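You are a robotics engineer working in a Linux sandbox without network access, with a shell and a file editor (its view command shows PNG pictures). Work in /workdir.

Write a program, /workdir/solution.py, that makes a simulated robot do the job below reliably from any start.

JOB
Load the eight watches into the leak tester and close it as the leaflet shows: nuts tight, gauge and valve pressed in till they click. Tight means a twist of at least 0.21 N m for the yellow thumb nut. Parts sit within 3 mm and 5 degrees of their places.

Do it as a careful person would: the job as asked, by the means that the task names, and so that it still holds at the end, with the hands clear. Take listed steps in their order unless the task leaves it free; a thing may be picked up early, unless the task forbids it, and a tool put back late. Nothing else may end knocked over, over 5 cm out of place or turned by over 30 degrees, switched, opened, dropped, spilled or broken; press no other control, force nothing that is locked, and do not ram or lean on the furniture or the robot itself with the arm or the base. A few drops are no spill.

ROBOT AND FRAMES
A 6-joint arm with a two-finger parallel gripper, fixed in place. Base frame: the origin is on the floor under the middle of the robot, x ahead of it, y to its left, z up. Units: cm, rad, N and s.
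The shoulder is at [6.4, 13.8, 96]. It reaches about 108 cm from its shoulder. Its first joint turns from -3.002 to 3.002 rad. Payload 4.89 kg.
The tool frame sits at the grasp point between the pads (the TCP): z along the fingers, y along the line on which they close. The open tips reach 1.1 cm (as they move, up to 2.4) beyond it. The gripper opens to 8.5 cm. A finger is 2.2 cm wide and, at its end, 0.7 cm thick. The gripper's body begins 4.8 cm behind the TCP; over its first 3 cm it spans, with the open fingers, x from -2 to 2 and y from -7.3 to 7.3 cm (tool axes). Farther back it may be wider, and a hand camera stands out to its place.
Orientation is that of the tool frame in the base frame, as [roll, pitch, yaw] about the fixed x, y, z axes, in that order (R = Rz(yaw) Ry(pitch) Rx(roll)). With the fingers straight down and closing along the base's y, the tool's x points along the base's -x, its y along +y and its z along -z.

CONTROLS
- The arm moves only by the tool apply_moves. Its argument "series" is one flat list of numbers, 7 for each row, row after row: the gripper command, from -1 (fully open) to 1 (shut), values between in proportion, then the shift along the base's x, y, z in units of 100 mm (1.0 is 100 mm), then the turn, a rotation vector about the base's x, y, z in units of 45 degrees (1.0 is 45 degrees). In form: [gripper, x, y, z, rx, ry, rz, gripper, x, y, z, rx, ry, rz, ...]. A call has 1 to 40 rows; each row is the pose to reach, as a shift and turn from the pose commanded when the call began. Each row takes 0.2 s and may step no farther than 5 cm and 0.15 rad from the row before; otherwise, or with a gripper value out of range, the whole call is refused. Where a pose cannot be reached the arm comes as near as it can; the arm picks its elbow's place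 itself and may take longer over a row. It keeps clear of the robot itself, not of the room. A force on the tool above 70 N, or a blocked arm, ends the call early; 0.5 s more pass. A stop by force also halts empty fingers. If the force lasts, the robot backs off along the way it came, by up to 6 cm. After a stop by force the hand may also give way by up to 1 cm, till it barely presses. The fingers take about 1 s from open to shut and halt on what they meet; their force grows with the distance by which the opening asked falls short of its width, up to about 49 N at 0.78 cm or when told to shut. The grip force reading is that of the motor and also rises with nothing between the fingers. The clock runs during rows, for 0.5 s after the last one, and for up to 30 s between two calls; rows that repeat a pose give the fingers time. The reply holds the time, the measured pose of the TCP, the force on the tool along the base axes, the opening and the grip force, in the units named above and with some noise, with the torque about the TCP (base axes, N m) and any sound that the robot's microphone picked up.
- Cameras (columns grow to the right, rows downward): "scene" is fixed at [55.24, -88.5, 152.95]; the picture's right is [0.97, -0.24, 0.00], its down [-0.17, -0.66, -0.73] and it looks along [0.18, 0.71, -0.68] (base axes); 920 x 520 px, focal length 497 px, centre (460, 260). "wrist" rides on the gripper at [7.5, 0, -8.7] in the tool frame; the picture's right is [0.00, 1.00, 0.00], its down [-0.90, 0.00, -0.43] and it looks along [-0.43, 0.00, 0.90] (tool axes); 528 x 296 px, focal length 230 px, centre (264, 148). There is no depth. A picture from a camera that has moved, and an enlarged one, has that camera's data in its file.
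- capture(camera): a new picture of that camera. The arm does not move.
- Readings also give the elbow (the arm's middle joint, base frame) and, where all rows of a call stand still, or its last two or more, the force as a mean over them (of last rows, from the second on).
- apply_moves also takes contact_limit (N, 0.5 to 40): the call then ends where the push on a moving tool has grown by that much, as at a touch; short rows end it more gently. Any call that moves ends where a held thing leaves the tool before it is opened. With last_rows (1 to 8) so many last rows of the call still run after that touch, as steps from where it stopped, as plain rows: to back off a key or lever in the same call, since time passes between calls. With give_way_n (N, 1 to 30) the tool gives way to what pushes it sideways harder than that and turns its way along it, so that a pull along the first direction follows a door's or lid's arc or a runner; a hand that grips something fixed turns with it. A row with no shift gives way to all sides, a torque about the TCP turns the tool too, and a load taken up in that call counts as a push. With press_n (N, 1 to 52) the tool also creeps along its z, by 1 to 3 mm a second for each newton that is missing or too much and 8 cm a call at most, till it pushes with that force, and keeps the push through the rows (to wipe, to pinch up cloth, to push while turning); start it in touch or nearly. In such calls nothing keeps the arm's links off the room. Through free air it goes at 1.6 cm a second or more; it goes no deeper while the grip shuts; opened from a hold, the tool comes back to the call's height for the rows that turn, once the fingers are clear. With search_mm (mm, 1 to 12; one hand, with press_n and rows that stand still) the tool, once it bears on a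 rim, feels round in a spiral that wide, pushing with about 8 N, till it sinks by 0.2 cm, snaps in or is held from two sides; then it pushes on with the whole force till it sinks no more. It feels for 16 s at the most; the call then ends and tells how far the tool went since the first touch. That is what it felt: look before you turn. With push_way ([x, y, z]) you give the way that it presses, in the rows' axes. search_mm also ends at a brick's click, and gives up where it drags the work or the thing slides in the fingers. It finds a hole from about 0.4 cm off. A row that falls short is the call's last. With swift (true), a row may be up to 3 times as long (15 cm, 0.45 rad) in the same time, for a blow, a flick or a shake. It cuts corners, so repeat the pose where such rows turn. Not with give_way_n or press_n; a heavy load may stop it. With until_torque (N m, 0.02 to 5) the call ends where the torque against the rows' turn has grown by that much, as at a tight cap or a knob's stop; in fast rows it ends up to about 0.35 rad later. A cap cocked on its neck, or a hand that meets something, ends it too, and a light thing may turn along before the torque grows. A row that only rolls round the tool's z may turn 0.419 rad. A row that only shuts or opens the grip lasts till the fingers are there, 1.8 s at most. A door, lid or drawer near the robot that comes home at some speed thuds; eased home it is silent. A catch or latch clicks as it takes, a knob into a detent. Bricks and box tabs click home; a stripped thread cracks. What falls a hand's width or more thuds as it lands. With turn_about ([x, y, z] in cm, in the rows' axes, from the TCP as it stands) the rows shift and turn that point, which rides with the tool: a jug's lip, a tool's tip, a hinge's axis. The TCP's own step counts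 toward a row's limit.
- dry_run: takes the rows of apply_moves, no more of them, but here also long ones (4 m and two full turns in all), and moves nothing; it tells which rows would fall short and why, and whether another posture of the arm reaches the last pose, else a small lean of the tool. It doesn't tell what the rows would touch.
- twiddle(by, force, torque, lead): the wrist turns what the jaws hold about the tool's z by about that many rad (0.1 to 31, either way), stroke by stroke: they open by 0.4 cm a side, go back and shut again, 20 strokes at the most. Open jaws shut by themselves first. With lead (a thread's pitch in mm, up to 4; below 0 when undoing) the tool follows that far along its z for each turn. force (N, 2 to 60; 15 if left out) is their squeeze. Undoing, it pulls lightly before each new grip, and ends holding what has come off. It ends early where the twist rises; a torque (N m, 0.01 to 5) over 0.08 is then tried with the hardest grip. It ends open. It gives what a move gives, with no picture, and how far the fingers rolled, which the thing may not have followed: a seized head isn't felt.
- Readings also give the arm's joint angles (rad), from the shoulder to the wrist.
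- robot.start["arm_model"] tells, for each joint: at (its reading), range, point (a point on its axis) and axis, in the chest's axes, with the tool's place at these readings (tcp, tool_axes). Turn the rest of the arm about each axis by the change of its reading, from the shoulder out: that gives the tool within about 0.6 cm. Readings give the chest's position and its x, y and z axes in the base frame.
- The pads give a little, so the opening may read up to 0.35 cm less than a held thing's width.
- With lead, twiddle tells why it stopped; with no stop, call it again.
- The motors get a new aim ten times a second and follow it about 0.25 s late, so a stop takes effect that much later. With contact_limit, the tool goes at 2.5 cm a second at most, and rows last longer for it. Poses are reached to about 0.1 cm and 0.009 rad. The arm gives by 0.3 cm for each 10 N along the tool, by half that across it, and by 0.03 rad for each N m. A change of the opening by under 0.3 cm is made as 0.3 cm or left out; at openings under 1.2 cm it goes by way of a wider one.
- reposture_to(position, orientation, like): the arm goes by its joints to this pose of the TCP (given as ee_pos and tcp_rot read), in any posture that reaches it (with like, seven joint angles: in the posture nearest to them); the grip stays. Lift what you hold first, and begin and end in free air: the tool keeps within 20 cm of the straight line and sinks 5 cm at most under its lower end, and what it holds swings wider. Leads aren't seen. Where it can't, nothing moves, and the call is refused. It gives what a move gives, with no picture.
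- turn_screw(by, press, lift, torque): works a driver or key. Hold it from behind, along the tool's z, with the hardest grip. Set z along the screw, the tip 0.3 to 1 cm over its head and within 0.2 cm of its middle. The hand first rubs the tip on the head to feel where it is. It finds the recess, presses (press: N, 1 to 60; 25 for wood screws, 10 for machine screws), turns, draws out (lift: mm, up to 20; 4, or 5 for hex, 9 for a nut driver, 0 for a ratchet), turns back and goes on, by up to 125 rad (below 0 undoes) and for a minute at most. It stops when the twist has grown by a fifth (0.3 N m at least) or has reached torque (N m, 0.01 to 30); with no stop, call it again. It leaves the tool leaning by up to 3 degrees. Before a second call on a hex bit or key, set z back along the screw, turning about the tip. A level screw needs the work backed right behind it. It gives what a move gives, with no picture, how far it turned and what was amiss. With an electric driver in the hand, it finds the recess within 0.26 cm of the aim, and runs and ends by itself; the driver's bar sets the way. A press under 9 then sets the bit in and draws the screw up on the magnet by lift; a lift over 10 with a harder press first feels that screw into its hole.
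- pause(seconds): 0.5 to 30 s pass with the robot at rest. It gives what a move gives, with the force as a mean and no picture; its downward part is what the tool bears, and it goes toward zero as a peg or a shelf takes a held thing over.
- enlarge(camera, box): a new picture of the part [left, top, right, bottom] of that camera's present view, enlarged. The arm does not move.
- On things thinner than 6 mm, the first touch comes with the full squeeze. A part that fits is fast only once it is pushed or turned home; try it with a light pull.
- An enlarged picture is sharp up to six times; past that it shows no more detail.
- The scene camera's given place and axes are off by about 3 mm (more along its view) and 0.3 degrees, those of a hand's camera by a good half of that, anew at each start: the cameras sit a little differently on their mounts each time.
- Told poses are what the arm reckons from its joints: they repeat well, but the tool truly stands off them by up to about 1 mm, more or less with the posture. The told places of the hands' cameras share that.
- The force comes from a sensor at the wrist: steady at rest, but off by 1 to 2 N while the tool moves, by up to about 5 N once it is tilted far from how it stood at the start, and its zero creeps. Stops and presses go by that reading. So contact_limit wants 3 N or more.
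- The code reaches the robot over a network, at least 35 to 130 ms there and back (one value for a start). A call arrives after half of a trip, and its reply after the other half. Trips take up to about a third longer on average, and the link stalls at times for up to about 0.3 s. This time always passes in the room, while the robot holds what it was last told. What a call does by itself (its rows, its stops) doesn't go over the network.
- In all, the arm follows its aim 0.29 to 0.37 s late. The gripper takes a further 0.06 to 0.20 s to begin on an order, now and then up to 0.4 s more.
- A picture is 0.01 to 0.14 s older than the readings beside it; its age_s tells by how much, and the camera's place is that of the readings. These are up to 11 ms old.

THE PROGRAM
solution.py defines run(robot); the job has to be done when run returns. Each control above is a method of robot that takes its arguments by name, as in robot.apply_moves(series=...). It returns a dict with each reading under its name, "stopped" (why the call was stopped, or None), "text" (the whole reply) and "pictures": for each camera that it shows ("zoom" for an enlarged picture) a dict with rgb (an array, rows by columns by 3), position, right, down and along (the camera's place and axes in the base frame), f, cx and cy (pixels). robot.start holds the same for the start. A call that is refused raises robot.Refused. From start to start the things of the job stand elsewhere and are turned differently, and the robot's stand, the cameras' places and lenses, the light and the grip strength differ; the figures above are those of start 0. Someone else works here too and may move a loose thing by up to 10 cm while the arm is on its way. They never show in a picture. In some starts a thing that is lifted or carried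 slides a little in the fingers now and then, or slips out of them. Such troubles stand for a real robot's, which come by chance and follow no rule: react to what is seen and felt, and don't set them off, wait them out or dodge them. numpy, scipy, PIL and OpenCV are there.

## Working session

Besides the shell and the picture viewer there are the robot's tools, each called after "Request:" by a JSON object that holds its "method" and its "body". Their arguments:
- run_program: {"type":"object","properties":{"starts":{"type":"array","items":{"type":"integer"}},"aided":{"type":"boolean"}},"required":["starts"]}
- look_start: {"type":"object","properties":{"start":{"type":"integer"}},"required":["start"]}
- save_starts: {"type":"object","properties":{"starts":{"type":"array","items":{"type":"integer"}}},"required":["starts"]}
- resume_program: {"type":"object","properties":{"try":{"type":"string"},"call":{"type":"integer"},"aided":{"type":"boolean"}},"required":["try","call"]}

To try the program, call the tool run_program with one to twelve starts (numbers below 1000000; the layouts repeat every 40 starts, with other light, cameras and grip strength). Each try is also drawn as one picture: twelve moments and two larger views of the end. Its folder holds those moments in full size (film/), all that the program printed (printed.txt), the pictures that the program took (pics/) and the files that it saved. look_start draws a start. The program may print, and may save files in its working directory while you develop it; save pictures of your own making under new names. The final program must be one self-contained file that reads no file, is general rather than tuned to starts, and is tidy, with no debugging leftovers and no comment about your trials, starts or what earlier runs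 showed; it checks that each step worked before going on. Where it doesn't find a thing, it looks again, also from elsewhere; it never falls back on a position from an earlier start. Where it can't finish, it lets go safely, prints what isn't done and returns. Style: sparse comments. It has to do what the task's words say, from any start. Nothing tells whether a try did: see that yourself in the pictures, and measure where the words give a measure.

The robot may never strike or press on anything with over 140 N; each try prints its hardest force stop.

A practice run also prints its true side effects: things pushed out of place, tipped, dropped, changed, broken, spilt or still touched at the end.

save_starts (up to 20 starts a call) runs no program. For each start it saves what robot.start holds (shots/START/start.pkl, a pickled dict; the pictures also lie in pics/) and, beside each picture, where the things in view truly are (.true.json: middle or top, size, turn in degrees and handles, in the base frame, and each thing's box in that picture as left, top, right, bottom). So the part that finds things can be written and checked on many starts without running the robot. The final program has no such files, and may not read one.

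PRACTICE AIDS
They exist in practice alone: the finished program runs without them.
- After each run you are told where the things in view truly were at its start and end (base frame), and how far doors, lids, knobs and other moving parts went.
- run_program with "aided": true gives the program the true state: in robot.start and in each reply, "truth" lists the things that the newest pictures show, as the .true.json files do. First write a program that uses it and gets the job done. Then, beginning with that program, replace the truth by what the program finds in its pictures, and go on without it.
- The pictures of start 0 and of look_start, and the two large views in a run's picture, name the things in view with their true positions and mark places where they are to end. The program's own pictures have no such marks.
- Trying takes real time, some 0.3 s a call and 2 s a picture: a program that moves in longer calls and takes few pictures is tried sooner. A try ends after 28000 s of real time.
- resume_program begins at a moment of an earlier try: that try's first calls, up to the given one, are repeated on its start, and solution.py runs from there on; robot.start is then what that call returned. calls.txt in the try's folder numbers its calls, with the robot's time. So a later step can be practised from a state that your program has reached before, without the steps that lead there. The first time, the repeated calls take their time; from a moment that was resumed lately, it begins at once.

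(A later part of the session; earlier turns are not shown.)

```bash
cd /workdir && ls && wc -l src/*.py
```

```text
build.py
pics
runs
shots
solution.py
src
start0
tmp
tools
    93 src/0_head.py
   340 src/1_shapes.py
   416 src/2_vision.py
   138 src/3_arm.py
   233 src/4_bench.py
   257 src/5_plan.py
   223 src/6_hand.py
   146 src/7_scout.py
   432 src/8_job.py
    97 src/9_debug.py
  2375 total
```

```bash
cd /workdir && cat src/0_head.py src/6_hand.py
```

```text
"""Loads eight watches into the leak tester and closes it. Units: cm, rad, N."""
from collections import Counter
from contextlib import suppress
from functools import lru_cache
from itertools import chain, islice, product

import cv2
import numpy as np
from scipy.spatial import cKDTree
from scipy.spatial.transform import Rotation

PI = np.pi
UP = np.array([0.0, 0.0, 1.0])
HALF_TURN = np.diag([-1.0, -1.0, 1.0, 1.0])
BENCH = 74.0


class Trouble(Exception):
    """A step that cannot be finished."""


class Setback(Trouble):
    """A mishap after which a step may be tried again."""


class Slipped(Trouble):
    """The held part has left the fingers."""


def unit(v):
    v = np.asarray(v, float)
    return v / (np.linalg.norm(v, axis=-1, keepdims=True) + 1e-12)


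def wrap(angle, period=2 * PI):
    return (angle + period / 2) % period - period / 2


def heading(angle):
    return np.stack([np.cos(angle), np.sin(angle), 0 * angle], -1)


def bearing(v):
    return np.arctan2(v[1], v[0])


def turned(rotvec):
    return Rotation.from_rotvec(rotvec).as_matrix()


def rotvec(R):
    return Rotation.from_matrix(R).as_rotvec()


def frame(p=(0, 0, 0), R=None, yaw=0.0):
    T = np.eye(4)
    T[:3, :3] = turned(UP * yaw) if R is None else R
    T[:3, 3] = p
    return T


def inverse(T):
    return frame(-T[:3, :3].T @ T[:3, 3], T[:3, :3].T)


def carry(T, points):
    return np.asarray(points, float) @ T[:3, :3].T + T[:3, 3]


def shifted(T, step):
    return frame(T[:3, 3] + step, T[:3, :3])


def about(pivot, turn):
    R = turned(turn)
    return frame(pivot - R @ pivot, R)


def yaw_of(T):
    return bearing(T[:3, 0])


def tilt_of(T):
    return np.arccos(np.clip(T[2, 2], -1, 1))


def apart(A, B):
    return np.linalg.norm(A[:2, 3] - B[:2, 3])


def pointing(yaw, lean=0.0):
    """Fingers down and leaning toward yaw, with the camera behind them."""
    return turned(UP * yaw) @ turned([0, -lean, 0]) @ np.diag([-1.0, 1.0, -1.0])
class Load:
    """A held part: its pose in the tool frame and how it looked when it was taken."""

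    def __init__(self, kind, pose, width, bias, support):
        self.kind, self.pose, self.width, self.bias, self.support = kind, pose, width, bias, support
        self.origin = None

    @property
    def grip(self):
        return Grip(inverse(self.pose), self.width, 0.0)


class Hand:
    def __init__(self, robot):
        self.robot, self.arm = robot, Arm(robot)
        self.optics = View(robot.start["pictures"]["wrist"])
        self.lens = inverse(self.arm.pose) @ self.optics.given
        self.mount, self.gain, self.level = np.eye(4), 1.0, 70.0
        self.bench, self.held = None, None

    def look(self, point=None, span=0.0):
        if point is None:
            picture = self.robot.capture(camera="wrist")["pictures"]["wrist"]
        else:
            q, size = carry(inverse(self.arm.pose @ self.lens @ self.mount), point), self.optics.size
            half = np.clip(span * self.optics.f / q[2] / size[1], 1 / 12, 0.49) * size
            middle = np.clip(q[:2] / q[2] * self.optics.f + self.optics.centre, half, size - half)
            box = [float(v) for v in (*(middle - half), *(middle + half))]
            picture = self.robot.enlarge(camera="wrist", box=box)["pictures"]["zoom"]
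        return View(picture, self.mount, self.gain, self.arm.pose, self.arm.width, self.level)

    def views_of(self, kind, T, held=False):
        """Close pictures of a part. A held part rides with the camera, so they are tied to the tool."""
        shape = SHAPES[kind]
        views = [self.look(shape.middle(T), shape.radius + 1.3)]
        for spot in carry(T, STUDS + UP * 1.4) if kind == "lid" else carry(T, [UP * 1.7]) if kind == "disc" else []:
            if views[0].sees(spot[None], [(kind, T)])[0]:
                views.append(self.look(spot, 2.2))
        for view in views if held else []:
            view.given = self.arm.pose @ self.lens
            view.remount(self.mount)
        return views

    def facing(self, point, distance, yaw, lean=0.0):
        for more in np.arange(0.0, 0.7, 0.1):
            R = turned(heading(bearing(point - self.arm.hip) - PI / 2) * more) @ pointing(yaw, lean)
            T = frame(point - R @ (self.lens[:3, 3] + distance * unit([-0.24, 0, 0.97])), R)
            if self.arm.spare(T) > 1.0:
                break
        return self.arm.within(T, 1.0)

    def face(self, point, distance, yaw, lean=0.0):
        for farther in (0, 8, 16, 24):
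            T = self.raised(self.facing(point, distance + farther, yaw, lean))
            if self.leaflet_gap([T]) > 5.0:
                break
        self.travel(self.arm.within(T))

    def views_around(self, point, span, start):
        choices, views, sights = [], [], []
        probes = point + np.vstack([UP * 0.8, heading(np.arange(6) * PI / 3) * span / 4 + UP * 0.3])
        for yaw, lean in product(start + np.arange(8) * PI / 4, (0.35, 0.0)):
            T = self.raised(self.facing(point, max(30.0, 2.4 * span), yaw, lean))
            if self.arm.reaches(T) and self.leaflet_gap([T]) > 5.0:
                eye, hidden = carry(T, self.lens[:3, 3]), np.zeros(len(probes), bool)
                for kind, S in self.bench.tester:
                    hidden |= SHAPES[kind].hides(carry(inverse(S), probes), carry(inverse(S), eye), 0.0)
                choices.append((T, unit(eye - point), 0.3 * lean - 1.2 * hidden.mean()))
        for _ in range(min(3, len(choices))):
            T, sight, _ = max(choices, key=lambda c: c[2] + min([0.8] + [np.linalg.norm(c[1] - s) for s in sights]))
            sights.append(sight)
            self.travel(T)
            views.append(self.look(point, span))
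        return views

    @property
    def load(self):
        return [(self.held.kind, self.arm.pose @ self.held.pose)] if self.held else []

    def body(self):
        points = [hand_corners(1.0)[0]]
        for box in hand_boxes(self.arm.width):
            axes = [np.linspace(low, high, int((high - low) / 1.6) + 2) for low, high in box.T]
            points.append(np.stack(np.meshgrid(*axes), -1).reshape(-1, 3))
        if self.held:
            points.append(carry(self.held.pose, SHAPES[self.held.kind].cloud))
        return np.vstack(points)

    def raised(self, T, over=0.0):
        lack = max(self.bench.ceiling, over) - np.vstack([carry(T, self.body()), self.arm.underside(T)])[:, 2].min()
        return shifted(T, UP * max(lack, 0.0))

    def over_all(self, way):
        """A way with one rise and one fall that keeps a load clear of all that is known."""
        relief, body, need = self.bench.relief(), self.body(), []
        for T in way:
            P = np.vstack([carry(T, body), self.arm.underside(T)])
            lack = (relief[cells_of(P, 2)] + 1.5 - P[:, 2]).max()
            need.append(np.clip(T[2, 3] + lack, T[2, 3], self.raised(T)[2, 3]))
        need = np.max([need, np.append(need[1:], 0), np.append(0, need[:-1])], axis=0)
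        need = np.minimum(np.maximum.accumulate(need), np.maximum.accumulate(need[::-1])[::-1])
        return [shifted(T, UP * (z - T[2, 3])) for T, z in zip(way, need)]

    def leaflet_gap(self, poses):
        if not len(self.bench.leaflet):
            return np.inf
        body = self.body()
        return cKDTree(self.bench.leaflet).query(np.vstack([carry(T, body) for T in poses]))[0].min()

    def go(self, *goals, **options):
        stopped = self.arm.move(*goals, **options)
        if self.held and (self.arm.empty or "left the tool" in (stopped or "")):
            raise Slipped
        return stopped

    def travel(self, goal):
        arm = self.arm
        for pull in (0.0, 6.0, 12.0, 20.0):
            ends = [shifted(T, -pull * heading(bearing(T[:3, 3] - arm.hip))) for T in (arm.aim, goal)]
            across = arm.steps(*ends, 2.0 if self.held else 3.8)
            way = [arm.aim] + arm.steps(arm.aim, ends[0], 2.0) + across + arm.steps(ends[1], goal, 2.0)
            way = [arm.within(T, 0.5) for T in (self.over_all(way) if self.held else map(self.raised, way))]
            if self.leaflet_gap(way) > min(3.0, self.leaflet_gap([way[0], way[-1]]) - 0.1):
                break
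        first, last = (shifted(T, UP * min(4.0, high[2, 3] - T[2, 3]))
                       for T, high in ((arm.aim, way[0]), (goal, way[-1])))
        path = [arm.aim, first, *way, last, goal]
        path = [b for a, b in zip(path, path[1:]) if np.linalg.norm(a - b) > 0.01]
        if path and self.go(*path, rest=2, pace=2.5 if self.held else 4.0):
            raise Setback("the arm was stopped on its way")
        arm.resync()

    def withdraw(self, over=0.0):
        self.travel(self.arm.within(self.raised(self.arm.aim, over), 0.5))

    def close_on(self, part, grip, final):
        """Shuts the fingers and measures how the part sits between them; False if it is not there."""
        self.arm.open(grip.width - 0.3 if part.kind in ("watch", "spacer", "nut") else 0.0)
        log("closed", self.arm.width, self.arm.state["grasp_force"])  #DBG
        if self.arm.empty or not grip.width - 0.5 < self.arm.width < grip.width + 0.3:
            return False
        tool, near = self.arm.pose, self.bench.near(part)
        views = self.views_of(part.kind, part.pose, True)
        fit = refit(views, part.kind, part.pose, near, part.inspected)
        if part.inspected and tilt_of(part.pose) < 1.0:
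            shifts = [refine(views, part.kind, fit.pose, LOOSE, near, reach) for reach in (0.15, 0.4)]
            fit = max(fit, *shifts, key=lambda fit: fit.support)
        free = refine(views, part.kind, fit.pose, LOOSE, others=near, reach=0.08)
        log("gripped", fit, "free", show(inverse(fit.pose) @ free.pose), "in tool", show(inverse(tool) @ fit.pose @ grip.tool))  #DBG
        keep("grip", views, part.kind, fit.pose)  #DBG
        bias = inverse(free.pose) @ fit.pose
        self.held = Load(part.kind, inverse(tool) @ fit.pose, self.arm.width, bias, fit.support)
        if part.kind == "watch" and final and crown_side(views[0], fit.pose) < 0:
            self.held.pose, self.held.bias = self.held.pose @ HALF_TURN, HALF_TURN @ self.held.bias @ HALF_TURN
        if part.kind in LARGE and not self.bench.on_tester(part.middle, 1.0):
            self.held.origin = fit.pose
        self.bench.vacate(part)
        return True

    def has_slid(self):
        """Measures the load again and tells whether it has moved in the fingers."""
        held, tool = self.held, self.arm.pose
        was, axes = tool @ held.pose, tool[:3, :3]
        views = self.views_of(held.kind, was, True)
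        fits = [refine(views, held.kind, was, LOOSE, reach=reach) for reach in (0.08, 0.3)]
        if max(fit.support for fit in fits) < 0.9 * held.support:
            pads = carry(tool, UP * (tip_reach(held.width) - 0.5))
            swings = [about(pads, axes[:, 1] * angle) @ was for angle in 0.5 * np.sinh(np.arange(-15, 16) * 0.12)]
            if held.kind in ("disc", "lid", "nut"):
                swings += [was @ frame(yaw=angle) for angle in np.arange(-12, 13) * 0.03]
            for T in scan(views[:1], held.kind, swings, grid(1.2, 17, axes[:, 0], axes[:, 2]), 0.15, keep=4):
                fits.append(refine(views, held.kind, T, LOOSE, reach=0.2))
        best, same = max(fits, key=lambda fit: fit.support), judge(views, held.kind, was)
        now = best.pose @ held.bias
        slid = best.support > same.support + 0.04 and displacement(held.kind, was, now) > 0.1
        log("in hand", best, "same %.2f of %.2f" % (same.support, held.support), "change", show(inverse(was) @ now), "SLID" if slid else "")  #DBG
        keep("hand", views, held.kind, was)  #DBG
        if slid:
            held.pose = inverse(tool) @ now
        return slid

    def holding_at(self, goal, height=0.0):
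        return shifted(goal, UP * height) @ inverse(self.held.pose)

    def height_over(self, goal):
        return self.load[0][1][2, 3] - goal[2, 3]

    def lower(self, goal, start, force=6.0):
        """Brings the load down onto its goal till it touches; returns the height that is left."""
        if not self.go(self.holding_at(goal, start), pace=0.5, contact_limit=force):
            self.arm.resync()
            self.go(self.holding_at(goal, -0.6), pace=0.4, contact_limit=force, rest=0)
        log("lowered", show(inverse(goal) @ self.load[0][1]), self.arm.state["force"])  #DBG
        return self.height_over(goal)

    def press(self, force, rows=8, stroke=0 * UP, **options):
        """Pushes straight down, draws the hand through a stroke, then eases off."""
        arm, down = self.arm, [0.0, 0.0, -1.0]
        self.go(*[arm.aim] * rows, shifted(arm.aim, stroke), pace=0.4, rest=0, press_n=force, push_way=down, **options)
        arm.aim = arm.pose
        self.go(arm.aim, rest=5, press_n=2.0, push_way=down)
        arm.aim = arm.pose

    def push_at(self, poses, clearance, force=0.0, stroke=0 * UP):
        """Touches or presses with the shut fingers at the first of some poses that has room; False if none has."""
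        arm, bench = self.arm, self.bench
        points = bench.obstacles(poses[0][:3, 3], bench.things())
        for T in poses:
            over, way = shifted(T, UP * 2.8), [shifted(T, share * stroke) for share in (0.0, 0.3, 0.6, 1.0)]
            if arm.reaches(over) and all(arm.reaches(S, 1.0) and room(S, 0, 0, points, bench.z) > clearance for S in way):
                arm.open(0.0)
                self.travel(over)
                if self.go(T, pace=0.4, contact_limit=10.0, rest=0) and force:
                    self.press(force, 15, stroke)
                self.go(shifted(over, arm.pose[:3, 3] * [1, 1, 0] - T[:3, 3] * [1, 1, 0]))
                self.withdraw()
                arm.open(5.0)
                return True
        return False

    def let_go(self, gap=0.3):
        width, self.held = self.held.width, None
        self.arm.open(width + 0.2 + 2 * gap)
```

```bash
cd /workdir && cat src/8_job.py
```

```text
LID_SEAT, THREAD_START, NUT_SEAT = 8.6, 10.66, 9.9
PITCH, TIGHT = 1.25, 0.32
# The push that the pads can pass on without sliding.
GRIP_PUSH = 28.0
# The height at which a part has arrived when it touches, if not nearly none.
ARRIVED = {"ring": 1.25, "valve": 0.8, "gauge": 0.6, "lid": 0.17, "watch": 0.32}


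class Seat:
    """A kind of part, the poses in which it may end, and the height at which it meets its guide."""

    def __init__(self, kind, goals, entry):
        self.kind, self.goals, self.entry = kind, goals, entry

    def vacant(self, bench):
        taken = [T[:3, 3] for kind, T in bench.fitted if kind == self.kind]
        return [goal for goal in self.goals if all(np.linalg.norm(goal[:3, 3] - p) > 1.5 for p in taken)]

    def goal_of(self, T):
        """The goal in which a part with a pose sits, or None."""
        shape, nut = SHAPES[self.kind], self.kind == "nut"
        for goal in self.goals:
            off = inverse(goal) @ T
            square = shape.period is None or nut or abs(wrap(yaw_of(off), shape.period)) < 0.1
            level = tilt_of(off) < min(0.25 / shape.radius + 0.01, 0.1)
            if square and level and np.linalg.norm(off[:2, 3]) < 0.3 and (-1.1 if nut else -0.4) < off[2, 3] < 0.3:
                return goal
        return None


class Job:
    def __init__(self, robot):
        self.robot, self.hand = robot, Hand(robot)
        self.arm, self.scout = self.hand.arm, Scout(self.hand)
        self.bench, self.planner, self.pockets = None, None, None
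        self.done, self.doubted, self.drags = [], [], 0

    def begin(self):
        if self.bench: return  #DBG
        self.scout.find_tester()
        self.bench, self.planner = self.scout.bench, Planner(self.arm, self.scout.bench)
        self.scout.survey()

    def choose(self, kind, goals):
        bench, planner = self.bench, self.planner
        while True:
            parts = bench.fallen or bench.all_of(kind)
            straight = filter(None, (planner.direct(part, goals) for part in parts if part.kind == kind))
            straight = sorted(straight, key=lambda plan: plan.cost - 2 * plan.part.rank)
            aside = (planner.indirect(part, goals if part.kind == kind else None) for part in parts)
            making_room = (planner.indirect(other, None) for part in parts for other in bench.neighbours(part))
            hides_watches = bench.fallen and self.pockets and kind in LARGE
            plan = next(filter(None, chain(aside if hides_watches else [], straight, aside, making_room)), None)
            if plan:
                return plan
            if any(part.barred for part in parts):
                for part in parts:
                    part.barred = []
            elif not self.scout.finds_more(kind) and not any(map(self.drag, parts)):
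                raise Trouble("no %s could be found or reached" % kind)

    def drag(self, part):
        """Draws a small part that no grip can take out of its corner, with the shut fingers on its top."""
        bench, shape = self.bench, SHAPES[part.kind]
        if part.kind in LARGE or part not in bench.sure or self.drags >= 8:
            return False
        heights, points = carry(part.pose, shape.cloud)[:, 2], bench.obstacles(part.middle, bench.things(part))
        beside = points[(points[:, 2] > heights.min() + 0.4) & (points[:, 2] < heights.max()), :2] - part.middle[:2]

        def hindrance(stroke):
            gaps = np.linalg.norm(beside - np.linspace(stroke[:2] / 4, stroke[:2], 4)[:, None], axis=2)
            return np.maximum(shape.radius + 0.3 - gaps, 0).sum() + 0.01 * stroke @ unit(part.middle - self.arm.hip)

        strokes = [s for s in 4.0 * heading(np.arange(16) * PI / 8) if bench.inland(part.middle + s) > 4.0]
        top = np.append(part.middle[:2], heights.max() - 0.5)
        poses = [pinch(top, k * PI / 6, lean, 0.0) for lean in LEANS for k in range(12)]
        bench.forget(part)
        for stroke in sorted(strokes, key=hindrance)[self.drags % 3:]:
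            log("DRAG", part, stroke)  #DBG
            if self.hand.push_at(poses, 0.3, 8.0, stroke):
                self.drags += 1
                self.scout.search(part.kind)
                return True
        bench.loose.append(part)
        return False

    def reach_for(self, plan):
        """Brings the open fingers just over a part and measures it; False if things are not as planned."""
        hand, arm, bench, part, grip = self.hand, self.arm, self.bench, plan.part, plan.grip
        planned = part.pose
        hand.travel(arm.within(hand.raised(grip.before(part, 3.5))))
        arm.open(grip.width + 2 * plan.gap)
        view = hand.look()
        keep("wide", [view], part.kind, part.pose)  #DBG
        bench.add_mat(view)
        bench.update(view)
        if part in bench.loose and (part.rank < 1.0 or part.kind in LYING) and not part.inspected:
            if not bench.examine(part, [hand.look(part.middle, SHAPES[part.kind].radius + 2.5)], True):
                return self.doubt(part, grip)
        if part not in bench.loose or displacement(part.kind, planned, part.pose) > 1.0:
            log("not as planned", part, part in bench.loose)  #DBG
            return False
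        points, pick = bench.obstacles(part.middle, bench.things(part)), part.pose @ grip.tool
        cramped = room(pick, grip.width, plan.gap, points, bench.z - 0.1) < 0.1
        if cramped or hand.go(grip.before(part, 3.5), contact_limit=6.0):
            log("BARRED on the way")  #DBG
            part.barred.append(grip)
            return False
        if not bench.examine(part, hand.views_of(part.kind, part.pose)):
            return self.doubt(part, grip)
        return displacement(part.kind, planned, part.pose) < 1.5

    def doubt(self, part, grip):
        """Looks afresh for a part that is not as the map had it; if that recurs, from other sides."""
        log("DOUBT", part)  #DBG
        bench, kind = self.bench, part.kind
        times = len(overlapping(kind, part.middle, self.doubted))
        self.doubted.append(part)
        self.hand.withdraw()
        if times % 2 == 0:
            self.scout.look_at(part.middle, 36, bearing(part.middle - self.arm.hip))
        if bench.lacking(kind) > 0 and not overlapping(kind, part.middle, bench.sure):
            self.scout.inspect(kind, [part.middle], 0.4 * times, [part.pose])
        for again in overlapping(kind, part.middle, bench.all_of(kind)) if times > 1 else []:
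            again.barred = part.barred + [grip]
        return False

    def take(self, plan):
        hand, arm, bench, part, grip = self.hand, self.arm, self.bench, plan.part, plan.grip
        if not self.reach_for(plan):
            return False
        pick = part.pose @ grip.tool
        hand.go(grip.before(part, 3.0), rest=0)
        blocked = hand.go(pick, pace=0.5, contact_limit=5.0)
        if blocked and arm.pose[2, 3] < pick[2, 3] + 0.25:
            blocked = hand.go(above(arm.aim, 0.12))
        if blocked or not hand.close_on(part, grip, plan.final):
            log("BARRED", blocked, arm.pose[2, 3] - pick[2, 3], arm.width)  #DBG
            arm.open(grip.width + 2 * plan.gap)
            hand.go(grip.before(part, 3.0))
            part.barred.append(grip)
            return False
        on_stand = part.kind == "ring" and part.pose[2, 3] > bench.z + 0.6 and not bench.on_tester(part.middle, 6.0)
        if on_stand and not bench.fixed:
            bench.fixed.append(("stand", frame([*part.pose[:2, 3], bench.z])))
        return True

    def lay_down(self, goal=None):
        """Sets the load on a free spot of the mat, else back where it lay; returns its pose there."""
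        hand, bench, kind = self.hand, self.bench, self.hand.held.kind
        for _ in range(5):
            if goal is None:
                poses = (self.planner.free_poses(Fit(*hand.load[0]), hand.held.grip, tilt)
                         for tilt in RESTS.get(kind, (0.0,)))
                goal = next(chain.from_iterable(poses), hand.held.origin)
            if goal is None:
                break
            hand.travel(self.arm.within(hand.raised(hand.holding_at(goal))))
            bench.update(hand.look(), hand.load)
            hand.has_slid()
            part = Fit(kind, goal, rank=1.2)
            if goal is hand.held.origin or self.planner.clear_for(part, hand.held.grip):
                hand.travel(hand.holding_at(goal, 2.5))
                if hand.lower(goal, 2.0, 4.0) < 0.7:
                    hand.let_go(0.5)
                    hand.withdraw()
                    bench.last_seen[kind] = part.middle
                    if tilt_of(goal) < 0.1:
                        bench.loose.append(part)
                    return goal
                bench.fixed.append(("block", frame([*goal[:2, 3], bench.z])))
            goal = None
        raise Trouble("there was no room to set the %s down" % kind)

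    def fill(self, seat):
        """Fits parts till a seat is full, starting afresh whenever something goes amiss."""
        hand, bench, lost, tries = self.hand, self.bench, None, Counter()
        while seat.vacant(bench):
            tries[len(bench.fitted)] += 1
            if tries[len(bench.fitted)] > 24:
                raise Trouble("the %s could not be fitted" % seat.kind)
            try:
                if hand.held:
                    self.lay_down()
                if lost:
                    self.scout.search(lost)
                    lost = None
                if self.scout.upset and not bench.fallen:
                    self.restore_watches()
                if self.accept_fallen(seat) or not seat.vacant(bench):
                    continue
                plan = self.choose(seat.kind, seat.vacant(bench))
                log("\nplan", plan.part, "final" if plan.final else "RELAY", "tool", show(plan.part.pose @ plan.grip.tool), "cost %.2f" % plan.cost, plan.gap, "goal", show(plan.goal))  #DBG
                if not self.take(plan):
                    continue
                if not plan.final:
                    lost = plan.part.kind if tilt_of(self.lay_down(plan.goal)) > 0.1 else None
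                    continue
                goal = self.insert(seat)
                if goal is not None and not self.confirm(seat, goal):
                    lost = seat.kind
            except Slipped:
                lost, T = hand.load[0]
                log("SLIPPED", lost, show(T), self.arm.state["time"], self.arm.width, self.arm.state["grasp_force"], extra(self.arm.state))  #DBG
                hand.held, bench.last_seen[lost] = None, SHAPES[lost].middle(T)
            except Setback:
                log("SETBACK")  #DBG
                continue

    def restore_watches(self):
        """Looks at each uncovered watch after a fall, and puts back any that was knocked out of its pocket."""
        bench, missing = self.bench, False
        for thing in [thing for thing in bench.fitted if thing[0] == "watch"] if self.pockets else []:
            if self.pockets.goal_of(thing[1]) is not None:
                self.hand.face(thing[1][:3, 3], 20, yaw_of(bench.base) - 1.5)
                bench.fitted = [other for other in bench.fitted if other is not thing]
                missing |= not self.confirm(self.pockets, thing[1])
        if missing:
            self.scout.search("watch")
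        self.scout.upset = False
        if self.pockets and self.pockets.vacant(bench):
            self.fill(self.pockets)
        else:
            self.scout.record()

    def accept_fallen(self, seat):
        """Leaves a part that needs no more than to lie in its seat where it has fallen into it."""
        for part in self.bench.all_of(seat.kind) if seat.kind in LARGE + ("spacer",) else []:
            goal = seat.goal_of(part.pose)
            if goal is not None:
                self.bench.loose.remove(part)
                self.confirm(seat, goal)
                return True
        return False

    def insert(self, seat):
        """Brings the load into its seat and lets go; returns its pose there, or None if it did not go in."""
        hand, kind = self.hand, seat.kind
        for attempt in range(5):
            goal = self.planner.best_goal(kind, hand.held.grip, seat.vacant(self.bench), self.bench.things())[1]
            if goal is None:
                return None
            aimed = self.planner.leaned(goal, hand.held.grip)
            hover = max(seat.entry + 0.8, 2.2)
            hand.travel(hand.holding_at(aimed, hover))
            if hand.has_slid():
                continue
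            arrived = ARRIVED.get(kind, 0.25)
            left = hand.lower(aimed, seat.entry + 0.4)
            if arrived < left < seat.entry + 0.3 and (attempt or kind == "lid"):
                hand.press(10.0, search_mm=3.0)
                left = hand.height_over(aimed)
                log("FELT", left, show(inverse(aimed) @ hand.load[0][1]))  #DBG
            if left <= arrived:
                self.fasten(kind, aimed)
                if hand.held:
                    hand.let_go()
                hand.withdraw(goal[2, 3] + SHAPES[kind].height + 1.0)
                return goal
            log("STUCK", kind, left)  #DBG
            hand.go(hand.holding_at(aimed, hover), pace=1.0)
        self.lay_down()
        self.scout.check_seat(goal[:3, 3])
        return None

    def fasten(self, kind, goal):
        hand = self.hand
        if kind == "barrel":
            for _ in range(5):
                if apart(hand.load[0][1], goal) > 0.045:
                    hand.lower(goal, 0.4)
        if kind == "nut":
            hand.held = None
            self.turn_nut(33.0, 0.07, 3)
        if kind in ("valve", "gauge"):
            self.arm.heard = ""
            hand.press(GRIP_PUSH, 15)

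    def turn_nut(self, angle, torque, stops=1):
        """Screws the nut between the fingers down; tells whether that ended at the torque."""
        if FAST: self.arm.open(3.9); return True  #DBG
        reached = False
        while angle > 0.5 and stops:
            state = self.robot.twiddle(by=min(angle, 17.0), force=15.0, torque=torque, lead=PITCH)
            log("twiddle", state["ee_pos"], state["fingers rolled"], state["stopped"], extra(state))  #DBG
            self.arm.state = state
            self.arm.aim = self.arm.pose
            reached = "twist" in (state["stopped"] or "")
            angle -= max(abs(state["fingers rolled"]), 2.0)
            stops -= bool(state["stopped"])
        self.arm.open(3.9)
        return reached

    def bed_ring(self, ring, goal):
        """Presses the ring down on the side where it hangs on the boss."""
        sides = product(bearing(-ring[:3, 2]) + np.array([0.0, 0.25, -0.25, 0.5, -0.5]), (PI / 2, -PI / 2))
        poses = [pinch(goal[:3, 3] + heading(a) * 8.1 + UP * 0.3, a + turn, 0.0, 0.0) for a, turn in sides]
        self.hand.push_at(poses, 0.12)

    def push_home(self, fit, goal):
        """Presses on the top of a valve or gauge that stands in its port till it clicks; returns its new fit."""
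        kind, top = fit.kind, goal[:3, 3] + UP * (SHAPES[fit.kind].height - 0.4)
        for force in (42.0, 52.0, 52.0):
            if not self.arm.latched and fit.merit > 0.5 and apart(fit.pose, goal) < 0.4:
                poses = [pinch(top, k * PI / 6, lean, 0.0) for lean in LEANS[:3] for k in range(12)]
                self.hand.push_at(sorted(poses, key=lambda T: self.planner.roll_cost(T) - tilt_of(T)), 0.6, force)
                fit = placed(self.hand.views_of(kind, goal), kind, goal, self.bench.tester)
                log("PUSHED", force, self.arm.heard, fit, show(inverse(goal) @ fit.pose))  #DBG
        return fit

    def confirm(self, seat, goal):
        """Checks in pictures that a part sits in its place, else maps it as loose; False if it is not to be seen."""
        hand, bench, kind = self.hand, self.bench, seat.kind
        seated = shifted(goal, UP * (NUT_SEAT + 0.1 - THREAD_START)) if kind == "nut" else goal
        if FAST: seated = goal  #DBG
        views = hand.views_of(kind, seated)
        fit = placed(views, kind, seated, bench.tester)
        log("placed", fit, show(inverse(seated) @ fit.pose))  #DBG
        keep("placed", views, kind, seated)  #DBG
        if kind == "ring" and seat.goal_of(fit.pose) is None and apart(fit.pose, goal) < 0.4:
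            self.bed_ring(fit.pose, goal)
        if kind in ("valve", "gauge"):
            fit = self.push_home(fit, goal)
        if fit.merit < 0.5 or seat.goal_of(fit.pose) is None:
            bench.last_seen[kind] = SHAPES[kind].middle(seated)
            fit = self.scout.measure(kind, [bench.last_seen[kind]], hints=[seated, fit.pose])
            if fit is None:
                return False
            if seat.goal_of(fit.pose) is None:
                bench.enter(fit)
                return True
        if kind in ("valve", "gauge") and not self.arm.latched:
            raise Trouble("the %s did not click" % kind)
        if kind == "disc":
            seated = goal @ frame(yaw=wrap(yaw_of(fit.pose) - yaw_of(goal), PI / 2))
            seated = settle(views, kind, seated, bench.tester, 0.1).pose
        bench.fitted.append((kind, shifted(seated, UP * (fit.pose[2, 3] - seated[2, 3])) if kind == "nut" else seated))
        if kind in ("disc", "lid"):
            self.pockets = None
        if not self.scout.upset:
            self.scout.record()
        return True

    def around(self, z, count, spot=(0, 0)):
        return [self.bench.base @ frame((spot[0], spot[1], z), yaw=k * 2 * PI / count) for k in range(count)]

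    def fit_part(self, kind, z, top, count=24, spot=(0, 0)):
        self.fill(Seat(kind, self.around(z, count, spot), top - z))

    def load_watches(self):
        disc = [T for kind, T in self.bench.fitted if kind == "disc"][-1]
        goals = [disc @ frame(heading(a) * POCKET + UP * DISC_PLATE, yaw=a) for a in np.arange(4) * PI / 2]
        self.pockets = Seat("watch", goals, 0.5)
        self.fill(self.pockets)

    def fit_nuts(self):
        """Runs all nuts down before any is tightened, so that the lid stays level."""
        for stud in STUDS:
            self.fit_part("nut", THREAD_START, STUD_TOP, 14, stud)
        for _ in range(2):
            for k in sorted(range(-3, 0), key=lambda k: -self.bench.fitted[k][1][2, 3]):
                self.tighten(k)
        self.scout.record()

    def tighten(self, index):
        """Turns a fitted nut till the twist is reached, and sees that it then bears on the lid."""
        hand, bench, grip = self.hand, self.bench, grips("nut", np.eye(4), True)[0]
        for _ in range(3):
            nut = bench.fitted[index][1]
            goals = [nut @ frame(yaw=a) for a in np.arange(14) * PI / 7]
            goal = self.planner.best_goal("nut", grip, goals, [("base", bench.base)])[1]
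            if goal is None:
                break
            pick = self.planner.leaned(goal, grip) @ grip.tool
            self.arm.open(4.2)
            hand.travel(shifted(pick, UP * 2.8))
            if FAST: return  #DBG
            hand.go(pick, pace=0.5, contact_limit=5.0)
            tight = self.turn_nut(34.0, TIGHT)
            hand.withdraw()
            seated = shifted(nut, UP * (bench.z + NUT_SEAT - nut[2, 3]))
            fit = placed(hand.views_of("nut", seated), "nut", seated, bench.tester[:-3])
            log("tightened", tight, fit, show(inverse(seated) @ fit.pose))  #DBG
            bench.fitted[index] = "nut", shifted(nut, UP * (fit.pose[2, 3] - nut[2, 3]))
            if tight and fit.merit > 0.5 and fit.pose[2, 3] < seated[2, 3] + 0.3:
                return
        raise Trouble("a nut did not get tight")

    def steps(self):
        return [("ring", lambda: self.fit_part("ring", PLATE_TOP, BOSS_TOP + 0.2)),
                ("lower disc", lambda: self.fit_part("disc", BOSS_TOP, POST_TOP, 4)),
                ("lower watches", self.load_watches),
                ("lower spacer", lambda: self.fit_part("spacer", 4.4, POST_TOP)),
                ("upper disc", lambda: self.fit_part("disc", 5.6, POST_TOP, 4)),
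                ("upper watches", self.load_watches),
                ("upper spacer", lambda: self.fit_part("spacer", 7.2, POST_TOP)),
                ("barrel", lambda: self.fit_part("barrel", 2.1, STUD_TOP)),
                ("lid", lambda: self.fit_part("lid", LID_SEAT, STUD_TOP - 0.4, 3)),
                ("nuts", self.fit_nuts),
                ("valve", lambda: self.fit_part("valve", PORT[2] - 1.0, PORT[2], 24, PORT)),
                ("gauge", lambda: self.fit_part("gauge", LID_SEAT + 2.5, LID_SEAT + 3.5))]

    def finish(self):
        hand, arm = self.hand, self.arm
        if hand.held:
            with suppress(Exception):
                self.lay_down()
        if hand.held and not arm.empty:
            arm.move(shifted(arm.aim, UP * (self.bench.z - arm.aim[2, 3])), pace=0.5, contact_limit=4.0)
        hand.held = None
        arm.open(arm.width + 0.8)
        if self.bench:
            hand.withdraw()


def run(robot):
    robot = Counted(robot)  #DBG
    job = Job(robot)
    job = resumed(robot) or job  #DBG
    try:
        job.begin()
        for name, step in job.steps():
            if name in job.done: continue  #DBG
            checkpoint(job, name)  #DBG
            step()
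            job.done.append(name)
    except Exception as trouble:
        import traceback; log(traceback.format_exc())  #DBG
        left = ", ".join(name for name, _ in job.steps() if name not in job.done)
        print(f"Stopped: {trouble}. Not done: {left}.")
    with suppress(Trouble, robot.Refused):
        job.finish()
```

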